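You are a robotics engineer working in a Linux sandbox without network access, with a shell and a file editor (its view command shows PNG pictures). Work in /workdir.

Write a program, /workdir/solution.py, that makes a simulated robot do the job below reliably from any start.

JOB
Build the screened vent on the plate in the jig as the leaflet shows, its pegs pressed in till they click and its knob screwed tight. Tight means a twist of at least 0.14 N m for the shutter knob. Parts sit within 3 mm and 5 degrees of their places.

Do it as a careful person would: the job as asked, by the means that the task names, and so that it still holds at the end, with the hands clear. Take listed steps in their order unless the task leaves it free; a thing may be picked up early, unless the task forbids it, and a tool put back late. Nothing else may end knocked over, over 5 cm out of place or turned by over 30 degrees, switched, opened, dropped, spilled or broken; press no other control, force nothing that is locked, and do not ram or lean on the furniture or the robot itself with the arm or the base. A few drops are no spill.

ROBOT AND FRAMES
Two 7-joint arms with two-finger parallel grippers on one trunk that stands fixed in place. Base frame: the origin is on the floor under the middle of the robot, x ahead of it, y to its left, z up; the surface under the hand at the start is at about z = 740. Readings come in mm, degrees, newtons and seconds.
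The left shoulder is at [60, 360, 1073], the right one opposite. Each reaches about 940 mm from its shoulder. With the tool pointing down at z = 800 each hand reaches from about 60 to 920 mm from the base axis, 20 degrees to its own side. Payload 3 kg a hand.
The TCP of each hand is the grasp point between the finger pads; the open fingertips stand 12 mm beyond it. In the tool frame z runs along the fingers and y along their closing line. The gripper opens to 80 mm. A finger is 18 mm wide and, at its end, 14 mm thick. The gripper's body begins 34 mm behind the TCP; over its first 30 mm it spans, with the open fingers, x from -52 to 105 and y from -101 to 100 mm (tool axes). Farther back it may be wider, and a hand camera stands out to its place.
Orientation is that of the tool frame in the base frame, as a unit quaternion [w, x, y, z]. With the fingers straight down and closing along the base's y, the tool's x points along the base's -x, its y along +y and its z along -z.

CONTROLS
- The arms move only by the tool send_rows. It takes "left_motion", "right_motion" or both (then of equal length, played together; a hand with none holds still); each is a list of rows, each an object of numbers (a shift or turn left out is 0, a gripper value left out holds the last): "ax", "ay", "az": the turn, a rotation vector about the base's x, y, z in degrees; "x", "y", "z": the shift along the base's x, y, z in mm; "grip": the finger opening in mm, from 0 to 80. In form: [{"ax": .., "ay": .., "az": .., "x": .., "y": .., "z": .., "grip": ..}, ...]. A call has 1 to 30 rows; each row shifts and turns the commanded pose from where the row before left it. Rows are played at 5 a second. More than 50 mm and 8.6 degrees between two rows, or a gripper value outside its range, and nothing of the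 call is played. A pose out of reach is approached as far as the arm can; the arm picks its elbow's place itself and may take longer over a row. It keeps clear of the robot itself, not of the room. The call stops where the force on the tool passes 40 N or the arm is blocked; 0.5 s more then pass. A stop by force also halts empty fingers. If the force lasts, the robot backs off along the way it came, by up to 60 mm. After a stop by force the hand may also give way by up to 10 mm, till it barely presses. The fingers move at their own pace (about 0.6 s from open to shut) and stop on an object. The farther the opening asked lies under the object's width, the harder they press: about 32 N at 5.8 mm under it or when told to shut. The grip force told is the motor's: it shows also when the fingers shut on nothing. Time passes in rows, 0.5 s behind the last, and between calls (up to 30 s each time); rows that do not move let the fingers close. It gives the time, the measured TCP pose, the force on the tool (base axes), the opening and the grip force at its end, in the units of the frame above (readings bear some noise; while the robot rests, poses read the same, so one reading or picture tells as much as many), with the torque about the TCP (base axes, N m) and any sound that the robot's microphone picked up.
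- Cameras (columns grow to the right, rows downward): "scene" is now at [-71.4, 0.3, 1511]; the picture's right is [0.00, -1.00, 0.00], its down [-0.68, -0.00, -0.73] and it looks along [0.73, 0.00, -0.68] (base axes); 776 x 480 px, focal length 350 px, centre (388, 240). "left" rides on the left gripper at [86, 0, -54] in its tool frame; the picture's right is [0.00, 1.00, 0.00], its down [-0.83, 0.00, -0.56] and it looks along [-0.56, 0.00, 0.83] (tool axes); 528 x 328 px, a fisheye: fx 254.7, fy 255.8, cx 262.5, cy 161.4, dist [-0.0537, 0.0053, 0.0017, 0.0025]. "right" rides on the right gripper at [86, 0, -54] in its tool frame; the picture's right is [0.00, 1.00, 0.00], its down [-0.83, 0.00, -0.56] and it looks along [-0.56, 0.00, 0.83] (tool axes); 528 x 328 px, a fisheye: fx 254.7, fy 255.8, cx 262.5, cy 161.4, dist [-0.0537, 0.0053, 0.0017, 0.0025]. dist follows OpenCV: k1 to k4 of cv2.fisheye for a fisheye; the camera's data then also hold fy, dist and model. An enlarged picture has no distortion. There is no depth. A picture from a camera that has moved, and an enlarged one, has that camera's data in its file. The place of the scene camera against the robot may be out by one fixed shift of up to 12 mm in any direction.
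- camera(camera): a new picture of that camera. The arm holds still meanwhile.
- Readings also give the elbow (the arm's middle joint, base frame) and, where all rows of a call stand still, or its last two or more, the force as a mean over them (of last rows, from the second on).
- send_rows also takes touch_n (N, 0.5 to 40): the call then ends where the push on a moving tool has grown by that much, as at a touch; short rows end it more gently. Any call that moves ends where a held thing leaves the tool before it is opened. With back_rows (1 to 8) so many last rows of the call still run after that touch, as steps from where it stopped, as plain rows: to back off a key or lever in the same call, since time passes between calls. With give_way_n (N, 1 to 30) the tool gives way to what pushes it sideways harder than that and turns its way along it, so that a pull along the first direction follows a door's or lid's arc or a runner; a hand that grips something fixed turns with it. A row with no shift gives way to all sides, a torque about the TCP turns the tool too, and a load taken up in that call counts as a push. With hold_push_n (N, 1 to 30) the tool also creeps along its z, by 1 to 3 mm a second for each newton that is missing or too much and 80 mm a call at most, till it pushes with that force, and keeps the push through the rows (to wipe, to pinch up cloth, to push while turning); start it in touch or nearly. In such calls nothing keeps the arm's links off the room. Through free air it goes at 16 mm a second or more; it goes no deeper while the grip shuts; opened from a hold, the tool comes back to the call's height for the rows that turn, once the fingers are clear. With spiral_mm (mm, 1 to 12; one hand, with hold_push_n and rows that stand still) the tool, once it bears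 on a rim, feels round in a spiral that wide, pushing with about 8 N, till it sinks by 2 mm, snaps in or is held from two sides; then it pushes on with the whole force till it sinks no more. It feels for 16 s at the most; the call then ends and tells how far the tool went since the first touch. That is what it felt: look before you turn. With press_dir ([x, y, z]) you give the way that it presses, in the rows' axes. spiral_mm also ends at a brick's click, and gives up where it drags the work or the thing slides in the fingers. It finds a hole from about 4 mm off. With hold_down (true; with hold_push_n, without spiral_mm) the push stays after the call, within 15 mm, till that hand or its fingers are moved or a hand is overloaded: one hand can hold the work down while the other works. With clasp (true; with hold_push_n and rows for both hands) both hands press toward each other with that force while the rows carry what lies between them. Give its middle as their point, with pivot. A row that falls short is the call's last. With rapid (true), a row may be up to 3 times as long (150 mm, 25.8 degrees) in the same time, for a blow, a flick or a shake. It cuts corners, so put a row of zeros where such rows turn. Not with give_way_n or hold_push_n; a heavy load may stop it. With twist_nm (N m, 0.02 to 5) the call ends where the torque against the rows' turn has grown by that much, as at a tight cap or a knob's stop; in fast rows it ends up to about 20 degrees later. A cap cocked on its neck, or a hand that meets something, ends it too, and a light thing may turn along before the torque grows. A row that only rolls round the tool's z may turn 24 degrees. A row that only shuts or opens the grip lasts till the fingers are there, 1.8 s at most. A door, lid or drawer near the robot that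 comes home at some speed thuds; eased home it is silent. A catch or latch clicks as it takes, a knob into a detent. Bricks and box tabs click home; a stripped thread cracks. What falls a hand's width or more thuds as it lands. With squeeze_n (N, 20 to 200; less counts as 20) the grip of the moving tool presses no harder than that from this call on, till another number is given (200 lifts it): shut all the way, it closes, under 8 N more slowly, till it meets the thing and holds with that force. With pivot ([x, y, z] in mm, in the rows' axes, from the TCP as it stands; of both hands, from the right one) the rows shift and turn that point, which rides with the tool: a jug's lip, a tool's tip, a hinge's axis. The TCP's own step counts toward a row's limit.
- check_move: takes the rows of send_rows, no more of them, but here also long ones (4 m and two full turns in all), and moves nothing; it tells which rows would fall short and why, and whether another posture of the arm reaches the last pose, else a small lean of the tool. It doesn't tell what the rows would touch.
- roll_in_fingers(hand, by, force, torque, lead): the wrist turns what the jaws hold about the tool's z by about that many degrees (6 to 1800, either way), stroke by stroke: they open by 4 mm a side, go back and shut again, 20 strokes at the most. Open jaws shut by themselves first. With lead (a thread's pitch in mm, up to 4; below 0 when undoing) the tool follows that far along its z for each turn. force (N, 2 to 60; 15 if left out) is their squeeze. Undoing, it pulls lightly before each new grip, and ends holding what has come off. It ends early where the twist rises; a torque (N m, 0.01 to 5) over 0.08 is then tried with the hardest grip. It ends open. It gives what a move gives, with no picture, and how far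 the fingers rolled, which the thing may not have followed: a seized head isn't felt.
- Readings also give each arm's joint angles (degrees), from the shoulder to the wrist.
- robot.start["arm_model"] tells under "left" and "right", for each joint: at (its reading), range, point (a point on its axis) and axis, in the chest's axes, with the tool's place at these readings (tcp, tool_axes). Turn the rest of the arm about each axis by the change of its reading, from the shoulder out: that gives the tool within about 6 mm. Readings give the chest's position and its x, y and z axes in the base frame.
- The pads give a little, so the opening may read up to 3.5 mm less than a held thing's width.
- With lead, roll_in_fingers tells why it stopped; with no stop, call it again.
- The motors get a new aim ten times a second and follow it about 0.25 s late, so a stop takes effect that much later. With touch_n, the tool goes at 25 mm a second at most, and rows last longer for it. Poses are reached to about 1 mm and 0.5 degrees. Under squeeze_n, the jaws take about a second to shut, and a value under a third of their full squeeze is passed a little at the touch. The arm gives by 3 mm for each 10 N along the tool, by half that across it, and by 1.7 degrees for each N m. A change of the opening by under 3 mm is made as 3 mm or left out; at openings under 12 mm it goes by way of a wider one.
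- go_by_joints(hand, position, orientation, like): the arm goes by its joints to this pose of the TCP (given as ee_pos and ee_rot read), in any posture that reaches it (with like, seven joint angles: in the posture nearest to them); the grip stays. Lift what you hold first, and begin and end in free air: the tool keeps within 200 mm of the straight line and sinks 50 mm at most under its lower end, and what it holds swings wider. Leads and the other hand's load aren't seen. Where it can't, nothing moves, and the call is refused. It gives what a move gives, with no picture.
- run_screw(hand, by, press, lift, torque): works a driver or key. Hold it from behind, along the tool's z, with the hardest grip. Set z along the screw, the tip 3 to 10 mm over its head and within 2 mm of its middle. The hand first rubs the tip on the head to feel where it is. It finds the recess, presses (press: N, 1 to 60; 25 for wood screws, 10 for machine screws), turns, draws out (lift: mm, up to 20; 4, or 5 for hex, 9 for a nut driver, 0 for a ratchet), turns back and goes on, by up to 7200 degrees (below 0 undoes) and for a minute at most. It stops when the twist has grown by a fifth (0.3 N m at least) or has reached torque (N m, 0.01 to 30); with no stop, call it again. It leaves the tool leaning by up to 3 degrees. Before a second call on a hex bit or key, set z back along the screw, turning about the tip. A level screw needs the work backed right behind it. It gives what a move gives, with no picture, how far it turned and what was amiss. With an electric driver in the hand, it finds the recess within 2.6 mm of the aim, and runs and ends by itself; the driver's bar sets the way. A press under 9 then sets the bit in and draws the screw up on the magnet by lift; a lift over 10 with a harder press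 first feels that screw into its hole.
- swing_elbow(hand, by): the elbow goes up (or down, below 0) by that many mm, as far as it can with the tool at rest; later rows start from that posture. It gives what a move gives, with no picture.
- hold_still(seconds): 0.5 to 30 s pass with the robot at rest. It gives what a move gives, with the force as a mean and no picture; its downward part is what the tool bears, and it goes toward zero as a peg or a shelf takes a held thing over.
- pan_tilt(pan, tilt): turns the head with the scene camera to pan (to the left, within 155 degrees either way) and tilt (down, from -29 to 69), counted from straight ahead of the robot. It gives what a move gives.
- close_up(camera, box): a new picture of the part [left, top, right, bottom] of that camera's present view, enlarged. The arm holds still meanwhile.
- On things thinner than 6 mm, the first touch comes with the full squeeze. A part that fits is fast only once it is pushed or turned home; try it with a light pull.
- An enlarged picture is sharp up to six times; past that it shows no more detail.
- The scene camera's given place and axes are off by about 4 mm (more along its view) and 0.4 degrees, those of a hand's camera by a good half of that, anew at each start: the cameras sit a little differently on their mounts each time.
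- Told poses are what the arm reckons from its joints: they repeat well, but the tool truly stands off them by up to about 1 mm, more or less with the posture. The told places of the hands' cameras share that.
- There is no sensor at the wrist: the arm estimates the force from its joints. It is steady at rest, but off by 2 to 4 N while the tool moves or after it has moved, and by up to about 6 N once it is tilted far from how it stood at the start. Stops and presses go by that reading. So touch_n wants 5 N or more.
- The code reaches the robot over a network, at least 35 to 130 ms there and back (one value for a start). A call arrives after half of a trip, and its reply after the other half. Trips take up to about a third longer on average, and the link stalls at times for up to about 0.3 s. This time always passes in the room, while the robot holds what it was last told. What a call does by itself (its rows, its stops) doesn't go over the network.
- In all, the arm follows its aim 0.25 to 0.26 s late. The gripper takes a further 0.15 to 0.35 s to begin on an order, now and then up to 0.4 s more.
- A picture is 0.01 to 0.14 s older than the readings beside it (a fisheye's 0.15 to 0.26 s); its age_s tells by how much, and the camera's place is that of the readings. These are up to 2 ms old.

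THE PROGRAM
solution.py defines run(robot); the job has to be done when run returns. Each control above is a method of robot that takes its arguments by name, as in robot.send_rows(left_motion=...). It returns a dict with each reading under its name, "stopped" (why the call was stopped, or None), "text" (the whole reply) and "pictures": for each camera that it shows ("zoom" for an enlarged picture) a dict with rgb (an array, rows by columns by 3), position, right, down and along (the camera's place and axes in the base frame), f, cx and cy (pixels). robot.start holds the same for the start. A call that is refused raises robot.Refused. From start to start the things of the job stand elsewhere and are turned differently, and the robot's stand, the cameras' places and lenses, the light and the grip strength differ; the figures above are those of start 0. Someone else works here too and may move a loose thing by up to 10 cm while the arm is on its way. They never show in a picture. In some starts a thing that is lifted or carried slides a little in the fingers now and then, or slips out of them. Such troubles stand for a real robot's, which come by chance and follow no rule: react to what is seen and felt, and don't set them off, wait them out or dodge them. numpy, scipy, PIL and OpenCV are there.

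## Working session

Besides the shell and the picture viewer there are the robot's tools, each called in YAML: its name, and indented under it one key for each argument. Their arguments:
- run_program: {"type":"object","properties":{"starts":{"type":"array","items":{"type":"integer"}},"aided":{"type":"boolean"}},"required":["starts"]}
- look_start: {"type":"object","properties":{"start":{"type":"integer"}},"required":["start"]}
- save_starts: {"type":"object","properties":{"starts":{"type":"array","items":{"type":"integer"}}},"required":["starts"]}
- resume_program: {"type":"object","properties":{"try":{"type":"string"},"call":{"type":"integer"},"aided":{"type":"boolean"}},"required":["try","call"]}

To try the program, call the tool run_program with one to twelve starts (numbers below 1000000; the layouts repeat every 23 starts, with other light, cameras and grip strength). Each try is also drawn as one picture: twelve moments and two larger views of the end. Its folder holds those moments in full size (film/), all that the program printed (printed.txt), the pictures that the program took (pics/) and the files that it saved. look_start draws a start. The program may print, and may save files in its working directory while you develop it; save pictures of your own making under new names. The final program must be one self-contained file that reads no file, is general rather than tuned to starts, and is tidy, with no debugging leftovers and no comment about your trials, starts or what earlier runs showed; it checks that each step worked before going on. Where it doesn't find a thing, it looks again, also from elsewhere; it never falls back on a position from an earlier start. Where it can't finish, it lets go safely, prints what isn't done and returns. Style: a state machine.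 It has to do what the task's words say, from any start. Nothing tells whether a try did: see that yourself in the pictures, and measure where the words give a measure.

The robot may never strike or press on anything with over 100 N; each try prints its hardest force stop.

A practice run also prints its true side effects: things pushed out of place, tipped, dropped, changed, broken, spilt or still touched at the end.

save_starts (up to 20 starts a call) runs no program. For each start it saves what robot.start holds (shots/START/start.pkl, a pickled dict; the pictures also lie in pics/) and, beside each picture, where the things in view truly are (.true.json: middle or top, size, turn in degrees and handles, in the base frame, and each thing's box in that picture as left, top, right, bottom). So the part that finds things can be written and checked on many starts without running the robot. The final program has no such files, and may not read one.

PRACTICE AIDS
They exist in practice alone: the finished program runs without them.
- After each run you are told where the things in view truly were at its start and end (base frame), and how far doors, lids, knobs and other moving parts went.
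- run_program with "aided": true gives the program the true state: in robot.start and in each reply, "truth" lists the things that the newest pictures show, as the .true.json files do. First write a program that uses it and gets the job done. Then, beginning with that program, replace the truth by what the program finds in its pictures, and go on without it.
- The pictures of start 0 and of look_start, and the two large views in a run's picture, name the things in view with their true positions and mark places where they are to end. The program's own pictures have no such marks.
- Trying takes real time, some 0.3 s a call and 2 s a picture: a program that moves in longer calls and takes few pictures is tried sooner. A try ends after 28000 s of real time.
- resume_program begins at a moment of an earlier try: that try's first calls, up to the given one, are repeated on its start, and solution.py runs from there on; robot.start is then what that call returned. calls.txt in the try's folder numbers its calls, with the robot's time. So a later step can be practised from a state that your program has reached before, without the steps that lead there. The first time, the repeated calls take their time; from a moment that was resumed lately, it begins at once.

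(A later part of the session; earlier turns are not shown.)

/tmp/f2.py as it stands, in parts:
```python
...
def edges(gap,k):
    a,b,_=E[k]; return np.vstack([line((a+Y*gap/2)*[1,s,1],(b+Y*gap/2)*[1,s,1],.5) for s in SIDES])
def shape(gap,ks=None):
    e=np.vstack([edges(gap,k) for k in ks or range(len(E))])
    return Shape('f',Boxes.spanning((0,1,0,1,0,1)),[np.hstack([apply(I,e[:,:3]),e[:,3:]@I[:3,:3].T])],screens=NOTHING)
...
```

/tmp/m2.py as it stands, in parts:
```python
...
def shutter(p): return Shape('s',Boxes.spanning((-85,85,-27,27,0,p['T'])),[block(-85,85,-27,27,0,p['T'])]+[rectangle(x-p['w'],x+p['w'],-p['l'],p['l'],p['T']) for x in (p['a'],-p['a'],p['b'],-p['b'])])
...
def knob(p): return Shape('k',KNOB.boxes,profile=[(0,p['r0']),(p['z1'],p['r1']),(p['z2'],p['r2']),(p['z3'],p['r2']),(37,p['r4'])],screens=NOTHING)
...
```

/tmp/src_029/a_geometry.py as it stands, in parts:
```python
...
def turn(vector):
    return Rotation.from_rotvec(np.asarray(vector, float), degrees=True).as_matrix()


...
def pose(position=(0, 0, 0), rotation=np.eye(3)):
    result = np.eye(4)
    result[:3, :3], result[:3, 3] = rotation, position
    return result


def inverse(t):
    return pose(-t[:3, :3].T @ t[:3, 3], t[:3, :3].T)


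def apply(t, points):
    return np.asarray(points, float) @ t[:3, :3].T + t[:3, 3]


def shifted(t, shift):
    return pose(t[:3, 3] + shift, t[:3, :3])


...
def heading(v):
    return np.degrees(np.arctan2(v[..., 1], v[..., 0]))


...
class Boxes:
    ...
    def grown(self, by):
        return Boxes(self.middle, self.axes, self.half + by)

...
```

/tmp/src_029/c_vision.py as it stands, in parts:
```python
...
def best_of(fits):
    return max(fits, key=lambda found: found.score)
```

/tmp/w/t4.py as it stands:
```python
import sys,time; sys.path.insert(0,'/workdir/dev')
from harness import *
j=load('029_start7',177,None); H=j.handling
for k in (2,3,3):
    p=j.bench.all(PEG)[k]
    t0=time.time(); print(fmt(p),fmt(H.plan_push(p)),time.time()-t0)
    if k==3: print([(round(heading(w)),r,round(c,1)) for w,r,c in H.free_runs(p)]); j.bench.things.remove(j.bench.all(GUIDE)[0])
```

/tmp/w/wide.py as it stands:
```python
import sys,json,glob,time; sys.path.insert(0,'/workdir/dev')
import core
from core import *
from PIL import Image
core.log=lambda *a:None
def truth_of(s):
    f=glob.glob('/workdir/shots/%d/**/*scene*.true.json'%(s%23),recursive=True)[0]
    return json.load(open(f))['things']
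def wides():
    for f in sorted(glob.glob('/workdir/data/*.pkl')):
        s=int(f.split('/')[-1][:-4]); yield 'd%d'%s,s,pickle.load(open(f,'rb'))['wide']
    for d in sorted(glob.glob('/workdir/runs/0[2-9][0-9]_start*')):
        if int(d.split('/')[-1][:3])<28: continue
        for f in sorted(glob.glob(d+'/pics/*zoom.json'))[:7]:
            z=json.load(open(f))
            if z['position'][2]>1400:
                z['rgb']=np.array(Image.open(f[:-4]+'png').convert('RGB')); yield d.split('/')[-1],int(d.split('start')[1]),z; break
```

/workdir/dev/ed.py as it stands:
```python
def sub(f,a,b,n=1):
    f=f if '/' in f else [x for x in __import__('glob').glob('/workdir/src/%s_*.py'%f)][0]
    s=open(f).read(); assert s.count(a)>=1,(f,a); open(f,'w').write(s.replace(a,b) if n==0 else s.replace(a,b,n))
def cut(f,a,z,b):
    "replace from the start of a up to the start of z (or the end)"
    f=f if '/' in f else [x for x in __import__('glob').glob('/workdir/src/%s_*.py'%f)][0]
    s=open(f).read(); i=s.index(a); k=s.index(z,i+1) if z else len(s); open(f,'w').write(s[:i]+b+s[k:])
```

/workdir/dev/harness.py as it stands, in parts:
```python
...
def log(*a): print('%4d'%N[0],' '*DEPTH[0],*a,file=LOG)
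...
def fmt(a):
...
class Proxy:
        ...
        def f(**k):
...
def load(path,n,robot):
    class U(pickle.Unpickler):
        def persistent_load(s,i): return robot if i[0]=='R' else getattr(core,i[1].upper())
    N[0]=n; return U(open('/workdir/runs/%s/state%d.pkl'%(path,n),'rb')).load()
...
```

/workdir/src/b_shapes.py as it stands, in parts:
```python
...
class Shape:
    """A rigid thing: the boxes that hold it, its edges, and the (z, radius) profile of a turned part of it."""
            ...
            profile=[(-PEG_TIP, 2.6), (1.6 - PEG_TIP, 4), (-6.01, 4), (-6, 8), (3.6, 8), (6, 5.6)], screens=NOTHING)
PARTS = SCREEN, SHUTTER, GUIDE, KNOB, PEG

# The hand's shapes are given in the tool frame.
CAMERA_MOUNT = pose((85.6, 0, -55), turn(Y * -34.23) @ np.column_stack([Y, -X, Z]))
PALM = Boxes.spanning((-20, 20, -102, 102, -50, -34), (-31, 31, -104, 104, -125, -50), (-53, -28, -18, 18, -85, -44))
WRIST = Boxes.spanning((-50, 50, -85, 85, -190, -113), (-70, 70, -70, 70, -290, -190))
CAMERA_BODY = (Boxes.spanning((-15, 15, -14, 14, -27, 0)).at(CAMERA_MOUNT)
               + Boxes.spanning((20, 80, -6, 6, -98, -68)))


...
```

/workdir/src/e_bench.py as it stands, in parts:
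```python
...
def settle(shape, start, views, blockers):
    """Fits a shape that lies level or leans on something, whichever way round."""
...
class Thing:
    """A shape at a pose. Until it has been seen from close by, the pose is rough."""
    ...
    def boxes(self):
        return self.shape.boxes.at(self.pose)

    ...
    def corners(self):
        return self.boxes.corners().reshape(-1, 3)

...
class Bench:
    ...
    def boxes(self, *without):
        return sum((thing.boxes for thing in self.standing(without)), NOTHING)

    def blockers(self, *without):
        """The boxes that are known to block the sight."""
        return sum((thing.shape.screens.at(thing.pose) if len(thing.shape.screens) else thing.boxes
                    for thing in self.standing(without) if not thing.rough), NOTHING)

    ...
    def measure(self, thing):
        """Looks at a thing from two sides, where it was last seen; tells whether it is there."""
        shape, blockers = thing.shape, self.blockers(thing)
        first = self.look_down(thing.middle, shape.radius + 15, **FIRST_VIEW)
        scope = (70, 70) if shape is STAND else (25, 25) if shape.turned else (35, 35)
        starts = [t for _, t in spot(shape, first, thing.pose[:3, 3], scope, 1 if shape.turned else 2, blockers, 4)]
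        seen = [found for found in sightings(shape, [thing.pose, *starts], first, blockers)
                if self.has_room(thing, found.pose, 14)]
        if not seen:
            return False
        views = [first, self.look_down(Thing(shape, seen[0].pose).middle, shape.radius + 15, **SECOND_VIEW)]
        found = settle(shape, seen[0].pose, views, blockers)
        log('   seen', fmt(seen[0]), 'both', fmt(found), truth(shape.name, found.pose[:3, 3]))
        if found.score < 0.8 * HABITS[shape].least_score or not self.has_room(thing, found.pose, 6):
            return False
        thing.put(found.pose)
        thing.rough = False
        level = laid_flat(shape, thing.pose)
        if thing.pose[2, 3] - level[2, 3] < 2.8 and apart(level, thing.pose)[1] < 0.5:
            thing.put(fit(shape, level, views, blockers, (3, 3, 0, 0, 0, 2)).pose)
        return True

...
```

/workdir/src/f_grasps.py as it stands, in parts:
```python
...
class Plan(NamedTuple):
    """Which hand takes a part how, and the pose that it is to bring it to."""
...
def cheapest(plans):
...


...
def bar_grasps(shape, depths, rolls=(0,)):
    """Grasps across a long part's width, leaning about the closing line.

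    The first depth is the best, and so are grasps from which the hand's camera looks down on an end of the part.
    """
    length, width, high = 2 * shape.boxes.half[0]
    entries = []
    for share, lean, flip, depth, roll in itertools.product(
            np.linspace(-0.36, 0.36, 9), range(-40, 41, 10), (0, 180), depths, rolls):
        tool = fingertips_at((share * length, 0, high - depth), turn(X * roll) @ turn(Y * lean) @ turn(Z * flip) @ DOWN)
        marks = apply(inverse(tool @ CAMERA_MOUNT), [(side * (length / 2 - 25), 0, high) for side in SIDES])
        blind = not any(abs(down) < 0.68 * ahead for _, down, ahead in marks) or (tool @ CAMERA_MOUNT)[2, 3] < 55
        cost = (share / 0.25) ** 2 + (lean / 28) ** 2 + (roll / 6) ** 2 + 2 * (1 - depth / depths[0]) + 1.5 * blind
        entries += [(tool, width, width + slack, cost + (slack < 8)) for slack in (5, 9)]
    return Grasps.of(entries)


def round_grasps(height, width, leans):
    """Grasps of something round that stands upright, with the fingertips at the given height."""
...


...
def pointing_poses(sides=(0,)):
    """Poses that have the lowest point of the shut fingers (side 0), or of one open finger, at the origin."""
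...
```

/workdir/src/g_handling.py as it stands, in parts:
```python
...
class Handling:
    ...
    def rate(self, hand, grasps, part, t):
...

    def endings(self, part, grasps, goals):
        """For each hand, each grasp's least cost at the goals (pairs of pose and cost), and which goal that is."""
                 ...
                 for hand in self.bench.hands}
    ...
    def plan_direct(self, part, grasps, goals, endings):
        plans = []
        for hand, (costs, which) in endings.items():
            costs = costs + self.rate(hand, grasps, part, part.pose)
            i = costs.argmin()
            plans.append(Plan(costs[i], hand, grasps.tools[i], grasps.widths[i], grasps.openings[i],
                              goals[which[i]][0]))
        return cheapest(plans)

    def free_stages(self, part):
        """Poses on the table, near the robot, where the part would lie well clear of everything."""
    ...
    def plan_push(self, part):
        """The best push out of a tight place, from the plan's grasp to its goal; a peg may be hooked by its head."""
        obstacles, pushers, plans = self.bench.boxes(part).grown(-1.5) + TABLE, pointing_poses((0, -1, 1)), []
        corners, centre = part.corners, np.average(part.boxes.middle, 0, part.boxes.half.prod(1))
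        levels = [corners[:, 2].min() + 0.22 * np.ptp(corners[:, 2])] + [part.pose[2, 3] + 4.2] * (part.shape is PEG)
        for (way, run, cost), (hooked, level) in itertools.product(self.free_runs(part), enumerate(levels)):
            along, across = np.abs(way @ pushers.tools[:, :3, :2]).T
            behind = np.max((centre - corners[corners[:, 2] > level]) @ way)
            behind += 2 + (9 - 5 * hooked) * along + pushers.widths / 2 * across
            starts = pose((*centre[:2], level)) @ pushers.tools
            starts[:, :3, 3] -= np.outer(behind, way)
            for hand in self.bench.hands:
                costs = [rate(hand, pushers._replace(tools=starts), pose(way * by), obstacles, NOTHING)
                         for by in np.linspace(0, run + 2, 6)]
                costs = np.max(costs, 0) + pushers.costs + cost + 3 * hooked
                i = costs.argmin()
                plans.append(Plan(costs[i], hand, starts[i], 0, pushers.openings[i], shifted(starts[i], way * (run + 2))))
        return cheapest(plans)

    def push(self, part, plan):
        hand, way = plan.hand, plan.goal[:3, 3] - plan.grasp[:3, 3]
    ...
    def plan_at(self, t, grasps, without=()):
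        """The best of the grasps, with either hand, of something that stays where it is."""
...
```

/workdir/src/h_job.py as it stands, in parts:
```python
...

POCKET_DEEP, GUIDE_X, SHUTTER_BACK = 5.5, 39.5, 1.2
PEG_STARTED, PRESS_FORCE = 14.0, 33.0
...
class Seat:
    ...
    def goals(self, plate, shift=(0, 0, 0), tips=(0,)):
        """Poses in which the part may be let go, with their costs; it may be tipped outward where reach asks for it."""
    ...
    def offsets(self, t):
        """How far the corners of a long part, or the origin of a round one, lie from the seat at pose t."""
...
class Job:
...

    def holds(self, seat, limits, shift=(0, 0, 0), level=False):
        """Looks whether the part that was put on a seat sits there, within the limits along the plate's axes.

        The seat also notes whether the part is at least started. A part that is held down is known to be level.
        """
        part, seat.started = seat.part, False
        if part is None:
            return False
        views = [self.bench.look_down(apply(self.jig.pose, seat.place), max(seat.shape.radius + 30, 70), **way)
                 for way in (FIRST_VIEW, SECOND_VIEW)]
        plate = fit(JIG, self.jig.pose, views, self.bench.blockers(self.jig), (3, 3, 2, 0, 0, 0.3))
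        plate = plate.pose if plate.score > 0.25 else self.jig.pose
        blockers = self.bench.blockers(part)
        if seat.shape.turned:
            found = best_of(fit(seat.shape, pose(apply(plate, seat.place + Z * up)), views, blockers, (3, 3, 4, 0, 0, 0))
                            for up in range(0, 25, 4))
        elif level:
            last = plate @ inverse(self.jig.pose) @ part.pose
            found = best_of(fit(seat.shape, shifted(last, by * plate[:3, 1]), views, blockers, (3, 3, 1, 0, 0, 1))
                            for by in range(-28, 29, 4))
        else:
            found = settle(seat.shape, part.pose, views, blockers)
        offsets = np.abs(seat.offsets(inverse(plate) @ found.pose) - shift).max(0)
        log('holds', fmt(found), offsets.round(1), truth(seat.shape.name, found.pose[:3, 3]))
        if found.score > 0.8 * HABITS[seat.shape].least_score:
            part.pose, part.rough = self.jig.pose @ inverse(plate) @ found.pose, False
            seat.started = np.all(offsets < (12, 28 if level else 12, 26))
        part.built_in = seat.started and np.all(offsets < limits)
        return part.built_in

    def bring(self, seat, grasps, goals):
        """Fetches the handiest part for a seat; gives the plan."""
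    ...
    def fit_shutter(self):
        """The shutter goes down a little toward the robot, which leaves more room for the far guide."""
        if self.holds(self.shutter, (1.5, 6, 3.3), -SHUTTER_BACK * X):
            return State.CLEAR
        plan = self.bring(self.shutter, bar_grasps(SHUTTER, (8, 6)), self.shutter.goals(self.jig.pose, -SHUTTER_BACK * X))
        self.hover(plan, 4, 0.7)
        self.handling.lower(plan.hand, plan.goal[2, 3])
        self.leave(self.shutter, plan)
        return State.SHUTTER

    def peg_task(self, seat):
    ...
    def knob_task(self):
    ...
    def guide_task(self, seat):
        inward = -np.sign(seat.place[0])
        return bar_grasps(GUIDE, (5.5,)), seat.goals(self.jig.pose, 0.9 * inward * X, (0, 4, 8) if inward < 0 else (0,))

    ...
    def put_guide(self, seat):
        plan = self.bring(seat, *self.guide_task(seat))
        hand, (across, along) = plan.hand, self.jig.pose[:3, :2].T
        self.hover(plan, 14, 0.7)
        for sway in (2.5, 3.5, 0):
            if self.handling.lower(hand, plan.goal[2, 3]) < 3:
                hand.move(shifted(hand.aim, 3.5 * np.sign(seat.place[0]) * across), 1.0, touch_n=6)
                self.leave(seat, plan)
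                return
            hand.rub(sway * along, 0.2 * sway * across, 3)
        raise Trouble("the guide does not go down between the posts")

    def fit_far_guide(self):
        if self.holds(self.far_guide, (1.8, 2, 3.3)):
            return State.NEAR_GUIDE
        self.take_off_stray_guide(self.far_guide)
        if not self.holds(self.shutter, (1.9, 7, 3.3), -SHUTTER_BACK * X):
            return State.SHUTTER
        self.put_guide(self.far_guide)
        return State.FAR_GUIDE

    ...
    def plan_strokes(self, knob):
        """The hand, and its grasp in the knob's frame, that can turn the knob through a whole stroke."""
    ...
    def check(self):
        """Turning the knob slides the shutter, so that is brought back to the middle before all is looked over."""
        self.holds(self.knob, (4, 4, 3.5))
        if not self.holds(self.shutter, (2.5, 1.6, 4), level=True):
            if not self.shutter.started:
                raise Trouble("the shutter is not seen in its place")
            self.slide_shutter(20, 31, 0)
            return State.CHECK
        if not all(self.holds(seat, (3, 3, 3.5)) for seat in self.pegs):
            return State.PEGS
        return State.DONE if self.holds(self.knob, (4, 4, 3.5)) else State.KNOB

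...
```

```bash
cd /tmp/w && cat > t6.py <<'E'
import sys,time; sys.path.insert(0,'/workdir/dev')
from harness import *
j=load('029_start7',177,None); H=j.handling
p=j.bench.all(PEG)[3]; j.bench.things.remove(j.bench.all(GUIDE)[0]); h=j.bench.hands[1]
print(p.corners.round(1)[:,1:].tolist())
P=pointing_poses((0,-1,1)); obs=j.bench.boxes(p).grown(-1.5)+TABLE
C=np.array([P.costs+rate(h,P,pose((915.6,y,752.2)),obs,NOTHING) for y in (-125,-130,-135,-150,-180,-210,-245)])
for c in C: print(c.min().round(1),[(round(heading(P.tools[i][:3,1])-90),round(np.degrees(np.arccos(-P.tools[i][2,2]))),P.openings[i]) for i in np.nonzero(np.isfinite(c))[0]][:8])
E
python3 t6.py
```

```text
[[-146.3, 755.1], [-157.5, 756.8], [-141.0, 755.1], [-152.2, 756.8], [-148.4, 739.2], [-159.6, 740.9], [-143.1, 739.2], [-154.3, 740.9], [-117.5, 747.0], [-145.5, 751.1], [-114.8, 747.0], [-142.8, 751.1], [-118.5, 739.0], [-146.5, 743.2], [-115.9, 739.0], [-143.9, 743.2]]
7.7 [(-180, 34, np.int64(80))]
6.5 [(-180, 34, np.int64(80))]
6.2 [(-180, 34, np.int64(80))]
4.8 [(0, 30, np.int64(80)), (-195, 28, np.int64(80)), (-195, 34, np.int64(80)), (-180, 34, np.int64(80))]
3.3 [(0, 30, np.int64(80)), (-210, 28, np.int64(80)), (-210, 34, np.int64(80)), (-210, 40, np.int64(80)), (-195, 28, np.int64(80)), (-195, 34, np.int64(80)), (-195, 40, np.int64(80)), (-180, 28, np.int64(80))]
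3.0 [(0, 30, np.int64(0)), (0, 30, np.int64(80)), (15, 30, np.int64(0)), (75, 30, np.int64(80)), (-225, 28, np.int64(80)), (-225, 34, np.int64(80)), (-225, 40, np.int64(80)), (-210, 20, np.int64(80))]
2.7 [(0, 30, np.int64(0)), (0, 30, np.int64(80)), (15, 30, np.int64(0)), (15, 30, np.int64(80)), (30, 30, np.int64(0)), (45, 30, np.int64(80)), (45, 20, np.int64(80)), (60, 30, np.int64(80))]
```

```bash
cd /workdir && PYTHONPATH=dev python3 - <<'E'
from ed import *
cut('g','''            for hand in self.bench.hands:
                costs = [rate(hand, pushers''','''        return cheapest(plans)

    def push(''','''            for hand in self.bench.hands:
                costs = np.zeros(len(starts))
                for by in np.linspace(0, run + 2, 5):
                    costs = np.maximum(costs, rate(hand, pushers._replace(tools=starts), pose(way * by), obstacles, NOTHING))
                    i = np.argmin(costs + pushers.costs)
                    if by > min(run, 45):
                        plans.append(Plan(costs[i] + pushers.costs[i] + cost + 3 * hooked + 5 * (by < run), hand,
                                          starts[i], 0, pushers.openings[i], shifted(starts[i], way * by)))
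''')
E
cd /tmp/w && python3 t4.py
```

```text
peg<705.1 95.5 748.4 y-243.0 z[-0.44, 0.87, -0.21]> Plan -2.5 left g<708.7 45.5 755.3 y-180.0 z[0.0, 0.0, -1.0]> op0 goal<708.7 127.5 755.3 y-180.0 z[0.0, 0.0, -1.0]> 6.772608757019043
peg<918.2 -150.3 748.0 y-70.7 z[0.33, -0.93, 0.14]> Plan inf None gNone op0 goalNone 0.13116121292114258
[]
peg<918.2 -150.3 748.0 y-70.7 z[0.33, -0.93, 0.14]> Plan 16.3 right g<915.2 -179.0 764.9 y-180.0 z[0.56, -0.0, -0.83]> op80 goal<915.2 -235.0 764.9 y-180.0 z[0.56, -0.0, -0.83]> 0.17708420753479004
[(-90, np.int64(110), np.float64(2.0))]
```

```bash
cd /workdir && PYTHONPATH=dev python3 - <<'E'
from ed import *
sub('h','''        self.holds(self.knob, (4, 4, 3.5))
        if not self.holds(self.shutter, (2.5''','''        if not self.holds(self.shutter, (2.5''')
cut('h','''        blockers = self.bench.blockers(part)
        if seat.shape.turned:''','''        else:
            found = settle(''','''        blockers, last = self.bench.blockers(part), plate @ inverse(self.jig.pose) @ part.pose
        if seat.shape.turned:
            place = apply(plate, seat.place)
            found = best_of(fit(seat.shape, pose((x, y, place[2] + up)), views, blockers, (3, 3, 4, 0, 0, 0))
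                            for x, y in (place[:2], last[:2, 3]) for up in range(0, 25, 4))
        elif level:
            found = best_of(fit(seat.shape, shifted(last, by * plate[:3, 1]), views, blockers, (3, 3, 1, 0, 0, 1))
                            for by in range(-28, 29, 4))
''')
E
cat solution.py; python3 -c "
import sys; sys.path.insert(0,'dev'); import core"
```

```text
import sys; sys.path.insert(0,'/workdir/dev')
from harness import *
def run(robot): go(robot)
```

run_program:
  starts: [7,9,10,11,12,13]
  aided: true

```text
start 7: the program ran to its end; ended at 1765 s after 812 calls; force stops 0; side effects: none; picture: runs/030_start7/film.png
truly, at the start (base frame, mm): insect screen middle [810.0, 188.0, 756.0], turned 0.0 degrees; slotted shutter middle [789.0, 319.0, 762.0], turned -36.0 degrees; rebated guide middle [821.0, -232.0, 749.0], turned 1.0 degrees; rebated guide middle [826.0, -409.0, 749.0], turned -145.0 degrees; headed peg middle [713.0, 83.0, 752.0], turned 165.0 degrees; headed peg middle [592.0, 92.0, 747.0], turned 123.0 degrees; headed peg middle [555.0, -166.0, 747.0], turned 107.0 degrees; headed peg middle [915.0, -137.0, 747.0], turned 14.0 degrees; shutter knob middle [582.0, -42.0, 758.0], turned 150.0 degrees; vent plate middle [810.0, -30.0, 760.0], turned -90.0 degrees
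truly, at the end (base frame, mm): insect screen middle [811.0, -30.0, 765.0], turned -90.0 degrees; slotted shutter middle [810.0, -30.0, 779.0], turned -90.0 degrees; rebated guide middle [850.0, -30.0, 777.0], turned -90.0 degrees; rebated guide middle [770.0, -30.0, 777.0], turned 90.0 degrees; headed peg middle [853.0, 55.0, 777.0], turned 33.0 degrees; headed peg middle [767.0, 55.0, 777.0], turned -173.0 degrees; headed peg middle [767.0, -115.0, 777.0], turned -109.0 degrees; headed peg middle [853.0, -115.0, 777.0], turned -140.0 degrees; shutter knob middle [810.0, -30.0, 797.0], turned 150.0 degrees
clearing the room round the jig: the fingers met something beside the peg
The vent is built.

start 9: the program ran to its end; ended at 1431 s after 649 calls; force stops 0; side effects: none; picture: runs/030_start9/film.png
truly, at the start (base frame, mm): insect screen middle [810.0, 138.0, 756.0], turned 0.0 degrees; slotted shutter middle [775.0, 230.0, 765.0], turned -33.0 degrees; rebated guide middle [834.0, -249.0, 749.0], turned 2.0 degrees; rebated guide middle [697.0, -378.0, 749.0], turned -26.0 degrees; headed peg middle [620.0, -160.0, 747.0], turned -160.0 degrees; headed peg middle [740.0, 73.0, 747.0], turned -57.0 degrees; headed peg middle [653.0, -255.0, 747.0], turned 143.0 degrees; headed peg middle [577.0, 31.0, 747.0], turned 170.0 degrees; shutter knob middle [569.0, -57.0, 758.0], turned 170.0 degrees; vent plate middle [810.0, -80.0, 760.0], turned -90.0 degrees
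truly, at the end (base frame, mm): insect screen middle [810.0, -80.0, 765.0], turned 90.0 degrees; slotted shutter middle [810.0, -79.0, 779.0], turned -90.0 degrees; rebated guide middle [770.0, -80.0, 777.0], turned 90.0 degrees; rebated guide middle [850.0, -80.0, 777.0], turned -90.0 degrees; headed peg middle [767.0, 5.0, 777.0], turned 178.0 degrees; headed peg middle [853.0, 5.0, 777.0], turned -141.0 degrees; headed peg middle [853.0, -165.0, 777.0], turned -121.0 degrees; headed peg middle [767.0, -165.0, 777.0], turned -106.0 degrees; shutter knob middle [810.0, -79.0, 797.0], turned 177.0 degrees
The vent is built.

start 10: the program ran to its end; ended at 1531 s after 704 calls; force stops 0; side effects: none; picture: runs/030_start10/film.png
truly, at the start (base frame, mm): insect screen middle [810.0, 288.0, 756.0], turned 0.0 degrees; slotted shutter middle [699.0, 371.0, 751.0], turned -93.0 degrees; rebated guide middle [850.0, -137.0, 749.0], turned 178.0 degrees; rebated guide middle [814.0, -230.0, 749.0], turned -14.0 degrees; headed peg middle [579.0, 90.0, 747.0], turned 73.0 degrees; headed peg middle [566.0, 164.0, 747.0], turned -174.0 degrees; headed peg middle [619.0, -160.0, 747.0], turned 146.0 degrees; headed peg middle [654.0, -50.0, 747.0], turned 18.0 degrees; shutter knob middle [613.0, 3.0, 758.0], turned -69.0 degrees; vent plate middle [810.0, 70.0, 760.0], turned -90.0 degrees
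truly, at the end (base frame, mm): insect screen middle [810.0, 70.0, 765.0], turned -90.0 degrees; slotted shutter middle [810.0, 71.0, 779.0], turned 89.0 degrees; rebated guide middle [770.0, 70.0, 777.0], turned 90.0 degrees; rebated guide middle [850.0, 69.0, 777.0], turned -90.0 degrees; headed peg middle [853.0, -15.0, 777.0], turned -109.0 degrees; headed peg middle [767.0, -15.0, 777.0], turned -100.0 degrees; headed peg middle [767.0, 155.0, 777.0], turned -132.0 degrees; headed peg middle [853.0, 155.0, 777.0], turned 110.0 degrees; shutter knob middle [810.0, 71.0, 797.0], turned -71.0 degrees
the pegs: stopped in row 21 (right hand): the held thing left the tool; the commanded pose is now the measured one
the pegs: stopped in row 8 (right hand): the held thing left the tool; the commanded pose is now the measured one
The vent is built.

start 11: the program ran to its end; ended at 1479 s after 680 calls; force stops 0; side effects: none; picture: runs/030_start11/film.png
truly, at the start (base frame, mm): insect screen middle [810.0, 138.0, 756.0], turned 0.0 degrees; slotted shutter middle [744.0, 275.0, 754.0], turned -147.0 degrees; rebated guide middle [795.0, -275.0, 749.0], turned -13.0 degrees; rebated guide middle [882.0, -407.0, 749.0], turned -166.0 degrees; headed peg middle [595.0, -139.0, 747.0], turned 133.0 degrees; headed peg middle [707.0, -18.0, 747.0], turned 147.0 degrees; headed peg middle [685.0, 148.0, 747.0], turned 132.0 degrees; headed peg middle [709.0, -86.0, 747.0], turned -14.0 degrees; shutter knob middle [591.0, -213.0, 758.0], turned -135.0 degrees; vent plate middle [810.0, -80.0, 760.0], turned -90.0 degrees
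truly, at the end (base frame, mm): insect screen middle [810.0, -80.0, 765.0], turned 90.0 degrees; slotted shutter middle [809.0, -79.0, 779.0], turned -90.0 degrees; rebated guide middle [770.0, -80.0, 777.0], turned 90.0 degrees; rebated guide middle [850.0, -80.0, 777.0], turned -90.0 degrees; headed peg middle [853.0, -165.0, 777.0], turned -107.0 degrees; headed peg middle [767.0, -165.0, 777.0], turned -107.0 degrees; headed peg middle [767.0, 5.0, 777.0], turned 179.0 degrees; headed peg middle [853.0, 5.0, 777.0], turned 61.0 degrees; shutter knob middle [809.0, -79.0, 797.0], turned -107.0 degrees
the near guide: stopped in row 6 (right hand): the held thing left the tool; the commanded pose is now the measured one
the pegs: stopped in row 11 (left hand): the held thing left the tool; the commanded pose is now the measured one
The vent is built.

start 12: the program ran to its end; ended at 1779 s after 861 calls; force stops 0; side effects: none; picture: runs/030_start12/film.png
truly, at the start (base frame, mm): insect screen middle [810.0, 188.0, 756.0], turned 0.0 degrees; slotted shutter middle [833.0, 337.0, 761.0], turned 65.0 degrees; rebated guide middle [784.0, -210.0, 749.0], turned 179.0 degrees; rebated guide middle [886.0, -399.0, 749.0], turned -90.0 degrees; headed peg middle [698.0, -48.0, 747.0], turned 18.0 degrees; headed peg middle [751.0, 122.0, 747.0], turned 106.0 degrees; headed peg middle [553.0, -101.0, 747.0], turned 118.0 degrees; headed peg middle [652.0, -133.0, 747.0], turned 88.0 degrees; shutter knob middle [663.0, 161.0, 758.0], turned -85.0 degrees
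truly, at the end (base frame, mm): insect screen middle [810.0, -30.0, 765.0], turned -90.0 degrees; slotted shutter middle [811.0, -31.0, 779.0], turned -90.0 degrees; rebated guide middle [850.0, -31.0, 777.0], turned -90.0 degrees; rebated guide middle [770.0, -30.0, 777.0], turned 90.0 degrees; headed peg middle [767.0, -115.0, 777.0], turned 148.0 degrees; headed peg middle [853.0, -115.0, 777.0], turned -165.0 degrees; headed peg middle [767.0, 55.0, 777.0], turned -172.0 degrees; headed peg middle [853.0, 55.0, 777.0], turned 121.0 degrees; shutter knob middle [811.0, -31.0, 797.0], turned -78.0 degrees
clearing the room round the jig: stopped in row 18 (left hand): the held thing left the tool; the commanded pose is now the measured one
the far guide: the guide cannot be taken where it lies
the far guide: the guide does not go down between the posts
the near guide: stopped in row 5 (right hand): the held thing left the tool; the commanded pose is now the measured one
the pegs: stopped in row 7 (right hand): the held thing left the tool; the commanded pose is now the measured one
The vent is built.

start 13: the program ran to its end; ended at 1444 s after 680 calls; force stops 0; side effects: none; picture: runs/030_start13/film.png
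truly, at the start (base frame, mm): insect screen middle [810.0, 188.0, 756.0], turned 0.0 degrees; slotted shutter middle [849.0, 354.0, 760.0], turned 47.0 degrees; rebated guide middle [704.0, -229.0, 749.0], turned -1.0 degrees; rebated guide middle [741.0, -334.0, 749.0], turned -1.0 degrees; headed peg middle [571.0, -48.0, 747.0], turned -116.0 degrees; headed peg middle [554.0, -93.0, 747.0], turned -178.0 degrees; headed peg middle [619.0, 179.0, 747.0], turned -143.0 degrees; headed peg middle [710.0, -120.0, 747.0], turned 27.0 degrees; shutter knob middle [648.0, -108.0, 758.0], turned 51.0 degrees; vent plate middle [810.0, -30.0, 760.0], turned -90.0 degrees
truly, at the end (base frame, mm): insect screen middle [810.0, -31.0, 765.0], turned -90.0 degrees; slotted shutter middle [810.0, -30.0, 779.0], turned -90.0 degrees; rebated guide middle [850.0, -31.0, 777.0], turned -90.0 degrees; rebated guide middle [770.0, -30.0, 777.0], turned 90.0 degrees; headed peg middle [767.0, 54.0, 777.0], turned -157.0 degrees; headed peg middle [767.0, -116.0, 777.0], turned -65.0 degrees; headed peg middle [853.0, 54.0, 777.0], turned 122.0 degrees; headed peg middle [853.0, -116.0, 777.0], turned -138.0 degrees; shutter knob middle [810.0, -30.0, 797.0], turned 51.0 degrees
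the shutter: stopped in row 7 (left hand): the held thing left the tool; the commanded pose is now the measured one
The vent is built.
```

```bash
cd /workdir; dev/st 030; grep -E "tight|push|TROUBLE|set_down|stopped" runs/030_start7/log.txt | awk '$1<330' | sed -e 's/ z\[-\?0.0, -\?0.0, 1.0\]//g' -e 's/  */ /g' | cut -c1-200 | head -50
```

```text
030_start10: 0:SURVEY 77:SCREEN 101 108:SHUTTER 127 133:CLEAR 152 152:FAR_GUIDE 201 208:NEAR_GUIDE 251 257:PEGS [T271] 272 298 311 316 370 382 387 [T402] 403 445 457 463 514 525 530 530:KNOB 555 560:TIGHTEN 669:CHECK 
030_start11: 0:SURVEY 89:SCREEN 114 128 133:SHUTTER 161 168:CLEAR 186 205 205:FAR_GUIDE 233 238:NEAR_GUIDE [T263] 265 311 316:PEGS 336 347 352 [T367] 368 403 415 420 443 455 460 482 494 500 500:KNOB 522 527:TIGHTEN 649:CHECK 
030_start12: 0:SURVEY 85:SCREEN 110 117:SHUTTER 144 150:CLEAR [T165] 171 201 221 221:FAR_GUIDE [T230] 231 [T258] 266 271:SHUTTER 295 301:CLEAR 301:FAR_GUIDE 326 333:NEAR_GUIDE [T377] 379 423 428:PEGS 450 461 466 488 501 506 [T518] 519 572 583 588 630 642 647 647:KNOB 690 695:TIGHTEN 814:CHECK 830 
030_start13: 0:SURVEY 78:SCREEN 104 119 124:SHUTTER [T138] 139 162 167:CLEAR 185 185:FAR_GUIDE 231 238:NEAR_GUIDE 277 282:PEGS 308 319 324 348 359 369 374 416 428 433 477 488 493 493:KNOB 517 522:TIGHTEN 648:CHECK 
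030_start7: 0:SURVEY 113:SCREEN 137 151 156:SHUTTER 182 187:CLEAR [T255] 258 303 322 322:FAR_GUIDE 350 357:NEAR_GUIDE 397 403:PEGS 424 435 440 462 475 481 522 534 539 579 590 595 595:KNOB 619 625:TIGHTEN 744:CHECK 760:PEGS 764 764:KNOB 769:TIGHTEN 782:CHECK 
030_start9: 0:SURVEY 84:SCREEN 112 127 132:SHUTTER 175 181:CLEAR 215 215:FAR_GUIDE 242 249:NEAR_GUIDE 283 288:PEGS 308 319 324 347 358 363 386 397 402 440 451 456 456:KNOB 482 487:TIGHTEN 602:CHECK 617 
 117 tight 0.0
 134 > send_rows left 12 {'touch_n': 6} [810.1, 16.2, 783.4] F [-0.8, -1.3, 2.2] T [0.36, -0.09, -0.03] gap 44.8 stopped in row 8 (left hand): the force on the tool changed by as much as was asked; th
 147 > send_rows right 15 {'touch_n': 6} [811.2, -28.6, 782.7] F [1.8, -0.8, 0.9] T [0.01, 0.01, 0.14] gap 0.0 stopped in row 11 (right hand): the force on the tool changed by as much as was asked; th
 163 tight 0.0
 180 > send_rows left 9 {'touch_n': 6} [809.7, 18.6, 783.9] F [-0.5, -0.9, 1.9] T [0.23, -0.15, -0.14] gap 52.8 stopped in row 7 (left hand): the force on the tool changed by as much as was asked; the
 191 plan_push peg<918.2 -150.5 748.0 y-70.6 z[0.33, -0.93, 0.14]>
 191 tight inf
 203 set_down Plan 0.2 right g<0.0 0.0 15.5 y-180.0 z[0.0, 0.0, -1.0]> op45 goal<480.0 -275.0 740.0 y0.0>
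 214 plan_push peg<918.4 -150.2 748.0 y-70.6 z[0.33, -0.93, 0.14]>
 214 tight inf
 214 push peg<918.4 -150.2 748.0 y-70.6 z[0.33, -0.93, 0.14]> Plan 16.4 right g<915.4 -178.9 764.9 y-180.0 z[0.56, -0.0, -0.83]> op80 goal<915.4 -234.9 764.9 y-180.0 z[0.56, -0.0, -0.83]>
 219 pushing from <914.1 -179.4 765.3 y-180.1 z[0.56, -0.0, -0.83]> <915.0 -179.2 764.9 y-180.0 z[0.56, -0.0, -0.83]>
 226 plan_push peg<919.1 -198.8 748.0 y-89.6 z[0.01, -0.99, 0.14]>
 226 tight inf
 226 push peg<919.1 -198.8 748.0 y-89.6 z[0.01, -0.99, 0.14]> Plan 6.0 right g<916.9 -225.7 764.9 y-195.0 z[0.54, -0.14, -0.83]> op80 goal<827.1 -315.5 764.9 y-195.0 z[0.54, -0.14, -0.83]>
 231 pushing from <917.4 -225.4 765.4 y-194.7 z[0.54, -0.14, -0.83]> <917.0 -225.7 764.9 y-195.0 z[0.54, -0.14, -0.83]>
 250 tight 5.5
 255 > send_rows right 9 {'touch_n': 9} [894.9, -195.7, 759.3] F [0.1, -2.1, -0.7] T [0.06, -0.11, 0.06] gap 22.4 stopped in row 8 (right hand): the force on the tool changed by as much as was asked; 
 255 TROUBLE the fingers met something beside the peg
 265 plan_push peg<705.2 95.7 748.7 y-242.9 z[-0.45, 0.87, -0.21]>
 265 tight inf
 265 push peg<705.2 95.7 748.7 y-242.9 z[-0.45, 0.87, -0.21]> Plan -2.5 left g<708.8 45.8 755.7 y-180.0 z[0.0, 0.0, -1.0]> op0 goal<708.8 127.8 755.7 y-180.0 z[0.0, 0.0, -1.0]>
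 270 pushing from <708.9 45.7 755.9 y-180.0 z[0.0, 0.0, -1.0]> <708.6 45.7 755.7 y-180.0 z[0.0, 0.0, -1.0]>
 290 tight 0.0
 298 set_down Plan 0.4 left g<-5.4 0.0 0.8 y-180.0 z[0.99, 0.0, -0.14]> op26 goal<480.0 55.0 748.0 y90.0 z[0.0, 0.99, 0.14]>
 309 tight 4.9
 317 set_down Plan 6.0 right g<-8.5 0.0 4.9 y-180.0 z[0.77, 0.0, -0.63]> op22 goal<480.0 -110.0 748.0 y-90.0 z[-0.0, -0.99, 0.14]>
```

```bash
cd /workdir && dev/lg 030_start7 744 770 | grep holds | cut -c1-150; dev/lg 030_start12 221 272 | cut -c1-215 | head -60
```

```text
 750 holds Fit 0.52/0.61 <807.9 -30.2 767.0 y-269.7> [0.2 0.4 0.3] [810.0, -30.0, 779.0] yaw-90.0 tilt0 [768.0, 790.0]
 754 holds Fit 0.74/0.78 <851.7 -114.1 790.9 y0.0> [0.5 0.4 0.2] [853.0, -115.0, 777.0] yaw-140.0 tilt0 [756.0, 799.0]
 760 holds Fit 0.78/0.82 <852.0 55.2 791.3 y0.0> [1.7 0.8 4.5] [853.0, 55.0, 777.0] yaw33.0 tilt0 [756.0, 799.0]
 764 holds Fit 0.82/0.86 <852.0 55.0 791.1 y0.0> [0.2 0.6 1.3] [853.0, 55.0, 777.0] yaw33.0 tilt0 [756.0, 799.0]
 769 holds Fit 0.72/0.74 <807.9 -30.1 778.6 y0.0> [0.2 0.7 0.7] [810.0, -30.0, 797.0] yaw150.0 tilt0 [778.0, 815.0]
 0 STATE SURVEY
 221 STATE CLEAR
 221 search knob 1 [810.5, -30.6, 762.6]
 221 sweep knob 1 [810.5, -30.6, 762.6]
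 221 search peg 4 [810.5, -30.6, 762.6]
 221 sweep peg 4 [810.5, -30.6, 762.6]
 221 STATE FAR_GUIDE
 226 holds Fit 0.75/0.76 <808.9 -31.9 768.7 y-89.6> [0.4 1.1 0.2] [809.0, -31.0, 779.0] yaw-90.0 tilt0 [768.0, 790.0]
 226 = plan_direct Plan inf left g<-83.7 0.0 25.1 y0.0 z[0.64, 0.0, -0.77]> op41 goal<849.1 -30.4 768.0 y-89.8> 
 226 = plan_direct Plan inf left g<-83.7 0.0 25.1 y0.0 z[0.64, 0.0, -0.77]> op41 goal<849.1 -30.4 768.0 y-89.8> 
 230 seen Fit 0.74/0.81 <784.3 -210.7 740.7 y-180.9> both Fit 0.67/0.76 <784.3 -210.7 739.7 y-180.8> [784.0, -210.0, 749.0] yaw179.0 tilt0 [740.0, 758.0]
 230 tight 0.5
 230 = plan_direct Plan inf left g<-83.7 0.0 25.1 y0.0 z[0.64, 0.0, -0.77]> op41 goal<849.1 -30.4 768.0 y-89.8> 
 230 TROUBLE the guide cannot be taken where it lies
 231 STATE FAR_GUIDE
 235 holds Fit 0.77/0.77 <809.5 -31.6 768.1 y-89.5> [0.6 1. 0.4] [809.0, -31.0, 779.0] yaw-90.0 tilt0 [768.0, 790.0]
 235 = plan_direct Plan inf left g<-83.7 0.0 25.1 y0.0 z[0.64, 0.0, -0.77]> op41 goal<849.1 -30.4 768.0 y-89.8> 
 235 = plan_direct Plan 7.2 right g<82.7 0.0 25.2 y0.0 z[-0.5, 0.0, -0.87]> op45 goal<849.1 -30.4 769.3 y-89.8 z[-0.07, -0.0, 1.0]> 
 239 seen Fit 0.73/0.80 <785.2 -211.2 741.4 y-180.9> both Fit 0.58/0.73 <784.8 -211.1 741.7 y-180.8> [784.0, -210.0, 749.0] yaw179.0 tilt0 [740.0, 758.0]
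 239 tight 0.5
 239 = plan_direct Plan 7.2 right g<82.7 0.0 25.2 y0.0 z[-0.5, 0.0, -0.87]> op45 goal<849.1 -30.4 769.3 y-89.8 z[-0.07, -0.0, 1.0]> 
 239 pick guide<784.5 -210.7 740.0 y-180.8> Plan 7.2 right g<82.7 0.0 25.2 y0.0 z[-0.5, 0.0, -0.87]> op45 goal<849.1 -30.4 769.3 y-89.8 z[-0.07, -0.0, 1.0]>
 241 = see_thing Fit 0.71/0.74 <784.0 -210.0 740.1 y-180.9> 
 243 > right 6 {'touch_n': 12} [700.7, -209.4, 777.6] F [2.2, -0.8, 0.1] T [0.11, 0.19, 0.27] gap 45.0 
 244 > right 8 {'touch_n': 9} [701.2, -209.2, 765.2] F [1.4, -1.2, -0.4] T [0.17, 0.0, 0.24] gap 45.0 
 247 held Fit 0.55/0.74 <784.0 -210.3 766.0 y-180.8 z[-0.0, 0.01, 1.0]> moved <-0.3 -0.3 2.0 y0.4 z[0.01, -0.02, 1.0]>
 250 held Fit 0.55/0.85 <849.4 -29.0 796.3 y-89.8 z[-0.07, 0.0, 1.0]> moved <-0.5 -0.2 1.3 y0.1>
 250 = see_thing Fit 0.53/0.73 <811.2 -30.8 768.1 y0.1> 
 250 lack [ 0.31 -1.79 -12.91] [ 0.55 1.83 12.92]
 251 > right 7 {'touch_n': 10} [848.6, -114.5, 806.4] F [0.0, 0.9, 0.1] T [-0.29, 0.01, 0.16] gap 35.2 
 252 held Fit 0.49/0.84 <849.6 -30.6 783.2 y-89.8 z[-0.07, 0.0, 1.0]> moved <0.0 0.0 -0.1 y-0.0>
 252 = see_thing Fit 0.00/0.83 <810.9 -30.8 768.1 y0.2> 
 252 lack [-0.13 -0.1 0.14] [0.15 0.11 0.21]
 253 > right 17 {'touch_n': 6} [848.0, -113.9, 795.7] F [1.2, 0.8, 0.7] T [-0.25, 0.06, 0.15] gap 35.2 stopped in row 12 (right hand): the force on the tool changed by as much as was asked; 
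 253 height 3.4
 255 > right 9 {'touch_n': 6} [847.6, -113.9, 795.7] F [1.2, 0.3, 0.8] T [-0.12, 0.1, 0.2] gap 35.2 stopped in row 5 (right hand): the force on the tool changed by as much as was asked; the 
 255 height 3.3
 257 > right 9 {'touch_n': 6} [847.5, -113.9, 795.6] F [0.8, 0.9, 1.1] T [-0.09, 0.12, 0.19] gap 35.2 stopped in row 5 (right hand): the force on the tool changed by as much as was asked; th
 257 height 3.3
 258 TROUBLE the guide does not go down between the posts
 260 set_down Plan inf right gNone op41 goal<784.5 -210.7 740.0 y-180.8>
 263 > right 7 {'touch_n': 12} [701.9, -209.8, 771.4] F [1.4, -0.6, 0.7] T [-0.08, 0.14, 0.34] gap 35.2 
 264 > right 8 {'touch_n': 6} [701.7, -209.2, 765.4] F [2.7, -0.6, 4.3] T [-0.22, 0.15, 0.16] gap 35.2 
 264 let_go right 45.20
 266 STATE FAR_GUIDE
 271 holds Fit 0.67/0.69 <808.2 -31.9 766.7 y-89.4 z[0.04, -0.03, 1.0]> [1.4 1.5 4.8] [808.0, -31.0, 779.0] yaw-90.0 tilt0 [768.0, 790.0]
 271 STATE SHUTTER
```

```bash
cd /workdir && PYTHONPATH=dev python3 - <<'E'
from ed import *
sub('b','''PARTS = SCREEN, SHUTTER, GUIDE, KNOB, PEG
''','''PARTS = SCREEN, SHUTTER, GUIDE, KNOB, PEG

GUIDE_X = 39.5
GUIDE_SEATS = [pose(X * side * GUIDE_X, turn(Z * -side * 90)) for side in SIDES]
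JIG_WITH_GUIDES = Shape(
    "jig with guides", sum((GUIDE.boxes.at(seat) for seat in GUIDE_SEATS), JIG.screens.grown(0.15)),
    [JIG.edges] + [np.hstack([apply(seat, GUIDE.edges[:, :3]), GUIDE.edges[:, 3:] @ seat[:3, :3].T])
                   for seat in GUIDE_SEATS])
''')
sub('h','POCKET_DEEP, GUIDE_X, SHUTTER_BACK = 5.5, 39.5, 1.2','POCKET_DEEP, SHUTTER_BACK = 5.5, 1.2')
sub('h','''        plate = fit(JIG, self.jig.pose, views, self.bench.blockers(self.jig), (3, 3, 2, 0, 0, 0.3))
        plate = plate.pose if plate.score > 0.25 else self.jig.pose
''','''        plate = self.see_plate(views)
''')
sub('h','''    def holds(self, seat''','''    def see_plate(self, views):
        """The plate's pose as it appears in the views; once the guides hide much of it, they help to tell."""
        guides = [seat.part for seat in (self.far_guide, self.near_guide) if seat.part and seat.part.built_in]
        shape, fitted = (JIG_WITH_GUIDES, guides) if len(guides) == 2 else (JIG, [])
        found = fit(shape, self.jig.pose, views, self.bench.blockers(self.jig, *fitted), (3, 3, 2, 0, 0, 0.3))
        return found.pose if found.score > 0.25 else self.jig.pose

    def holds(self, seat''')
sub('h','''        return part.built_in

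    def bring''','''        if part.built_in and not seat.shape.turned:
            height = apply(self.jig.pose, seat.place)[2]
            part.pose = pose((*part.pose[:2, 3], height), turn(Z * heading(part.pose[:3, 0])))
        return part.built_in

    def bring''')
sub('h',"(1.5, 6, 3.3), -SHUTTER_BACK","(1.5, 6, 5), -SHUTTER_BACK")
sub('h',"(1.9, 7, 3.3), -SHUTTER_BACK","(1.9, 7, 5), -SHUTTER_BACK")
sub('h',"(1.8, 2, 3.3)","(1.8, 2, 5)",0)
sub('h',"plan.goal[2, 3]) < 3:","plan.goal[2, 3]) < 6:")
sub('h',"log('holds', fmt(found), offsets.round(1),","log('holds', fmt(found), offsets.round(1), 'plate', (plate - self.jig.pose)[:3, 3].round(1),")
E
cd /tmp/w && cat > feas.py <<'E'
import sys,time; sys.path.insert(0,'/workdir/dev')
from harness import *
j=load('030_start9',456,None); H=j.handling; B=j.bench
all_things=list(B.things); J0=j.jig.pose.copy(); P0={t:t.pose.copy() for t in all_things}
def setup(x,y,upto):
    T=pose((x,y,768)); B.things=[j.jig]; j.jig.pose=T
    for t in all_things:
        if t.shape in (RACK,STAND): t.pose=T@inverse(J0)@P0[t]; B.things.append(t)
        if t.shape is LEAFLET: t.pose=pose((x+155,y,740)); B.things.append(t)
    for s in [j.screen,j.shutter,j.far_guide,j.near_guide,*j.pegs][:upto]:
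        s.part.pose=s.goals(T,-1.2*X*(s is j.shutter))[0][0]; B.things.append(s.part)
def end(seat,g,goals): return min(c.min() for c,_ in H.endings(Thing(seat.shape,np.eye(4)),g,goals).values())
def tr(f):
    try: return f().cost
    except Trouble: return np.inf
for x in (810,813):
  for y in (-100,-80,-50,-30,-15,0,20,70,170):
    r=[]
    setup(x,y,0); r.append(end(j.screen,bar_grasps(SCREEN,(3.2,)),j.screen.goals(j.jig.pose,Z*4.3)))
    setup(x,y,1); r.append(end(j.shutter,bar_grasps(SHUTTER,(8,6)),j.shutter.goals(j.jig.pose,-1.2*X)))
    setup(x,y,2); r.append(end(j.far_guide,*j.guide_task(j.far_guide)))
    setup(x,y,3); r.append(tr(lambda:H.plan_at(j.shutter.part.pose,round_grasps(14,6,range(-30,31,10)),[j.shutter.part]))); r.append(end(j.near_guide,*j.guide_task(j.near_guide)))
    for k,s in enumerate(j.pegs):
        setup(x,y,4+k); r.append(end(s,*j.peg_task(s))); r.append(tr(lambda:H.plan_at(pose(apply(j.jig.pose,s.place+Z*6.5)),pointing_poses())))
    setup(x,y,8); r.append(end(j.knob,*j.knob_task())); j.knob.part=Thing(KNOB,pose((x,y,784))); r.append(tr(lambda:j.plan_strokes(pose((x,y,784)))))
    print(x,'%4d'%y,' '.join('%4.1f'%v for v in r))
E
python3 feas.py
```

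```text
810 -100  0.6  0.4  4.6  0.1  0.1  0.0  0.4  0.1  2.0  0.0  0.0  0.0  0.0  0.1  0.0
810  -80  0.8  0.8  5.8  0.1  0.1  0.0  0.4  0.0  2.3  0.0  0.0  0.0  0.3  0.1  0.1
810  -50  1.1  1.0  6.4  0.1  0.1  0.0  0.4  0.0  2.0  0.0  0.0  0.0  0.0  0.1  0.2
810  -30  1.4  1.3  7.2  0.1  0.1  0.0  1.0  0.0  1.2  0.0  0.0  0.0  0.0  0.1  0.4
810  -15  1.9  1.7  7.9  0.5  0.1  0.0  1.0  0.0  1.0  0.0  0.0  0.0  0.0  0.4  0.5
810    0  2.4  2.1  inf  0.5  0.3  0.0  1.0  0.0  1.0  0.0  0.0  0.0  0.0  0.5  0.7
810   20  1.7  1.5  7.7  0.3  0.1  0.0  1.0  0.0  1.0  0.0  0.0  0.0  0.0  0.2  0.6
810   70  0.8  0.8  5.9  0.1  0.1  0.0  2.0  0.0  0.4  0.0  0.0  0.0  0.0  0.1  0.2
810  170  0.0  0.0  2.4  0.0  0.1  0.2  1.0  0.0  0.4  0.0  0.0  0.0  0.0  0.0  0.0
813 -100  0.7  0.6  5.9  0.1  0.1  0.0  0.4  0.1  2.1  0.0  0.0  0.0  0.1  0.1  0.0
813  -80  0.8  0.8  6.2  0.1  0.1  0.0  0.4  0.0  2.4  0.0  0.0  0.0  0.4  0.1  0.2
813  -50  1.3  1.2  7.0  0.1  0.1  0.0  0.6  0.0  2.0  0.0  0.0  0.0  0.0  0.1  0.3
813  -30  1.7  1.5  8.0  0.2  0.1  0.0  1.0  0.0  1.6  0.0  0.0  0.0  0.0  0.2  0.4
813  -15  2.2  1.9  inf  0.5  0.1  0.0  1.0  0.0  1.1  0.0  0.0  0.0  0.0  0.5  0.7
813    0  2.9  2.4  inf  0.5  0.3  0.0  1.0  0.0  1.0  0.0  0.0  0.0  0.0  0.5  0.8
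813   20  2.0  1.8  inf  0.5  0.1  0.0  1.2  0.0  1.0  0.0  0.0  0.0  0.0  0.5  0.7
813   70  0.9  0.9  6.4  0.1  0.1  0.0  2.1  0.0  0.4  0.0  0.1  0.0  0.0  0.1  0.2
813  170  0.0  0.0  3.0  0.0  0.1  0.2  1.0  0.0  0.4  0.0  0.0  0.0  0.0  0.0  0.0
```

```bash
cd /workdir && PYTHONPATH=dev python3 - <<'E'
from ed import *
sub('f',"np.linspace(-0.36, 0.36, 9), range(-40, 41, 10)","np.clip(np.linspace(-0.45, 0.45, 11), -0.42, 0.42), range(-40, 41, 10)")
sub('h',"(0, 4, 8) if inward","(0, 4, 8, 11) if inward")
E
cd /tmp/w && sed -i 's/for y in (-100,-80,-50,-30,-15,0,20,70,170)/for y in (-80,-30,-15,0,20)/' feas.py && python3 feas.py | cut -c1-40
```

```text
810  -80  0.8  0.8  5.4  0.1  0.1  0.0  
810  -30  1.4  1.3  6.7  0.1  0.1  0.0  
810  -15  1.9  1.7  7.3  0.5  0.1  0.0  
810    0  2.4  2.1  8.0  0.5  0.3  0.0  
810   20  1.7  1.5  7.1  0.3  0.1  0.0  
813  -80  0.8  0.8  5.7  0.1  0.1  0.0  
813  -30  1.7  1.5  7.3  0.2  0.1  0.0  
813  -15  2.2  1.9  7.9  0.5  0.1  0.0  
813    0  2.9  2.4  8.4  0.5  0.3  0.0  
813   20  2.0  1.8  7.7  0.5  0.1  0.0  
```

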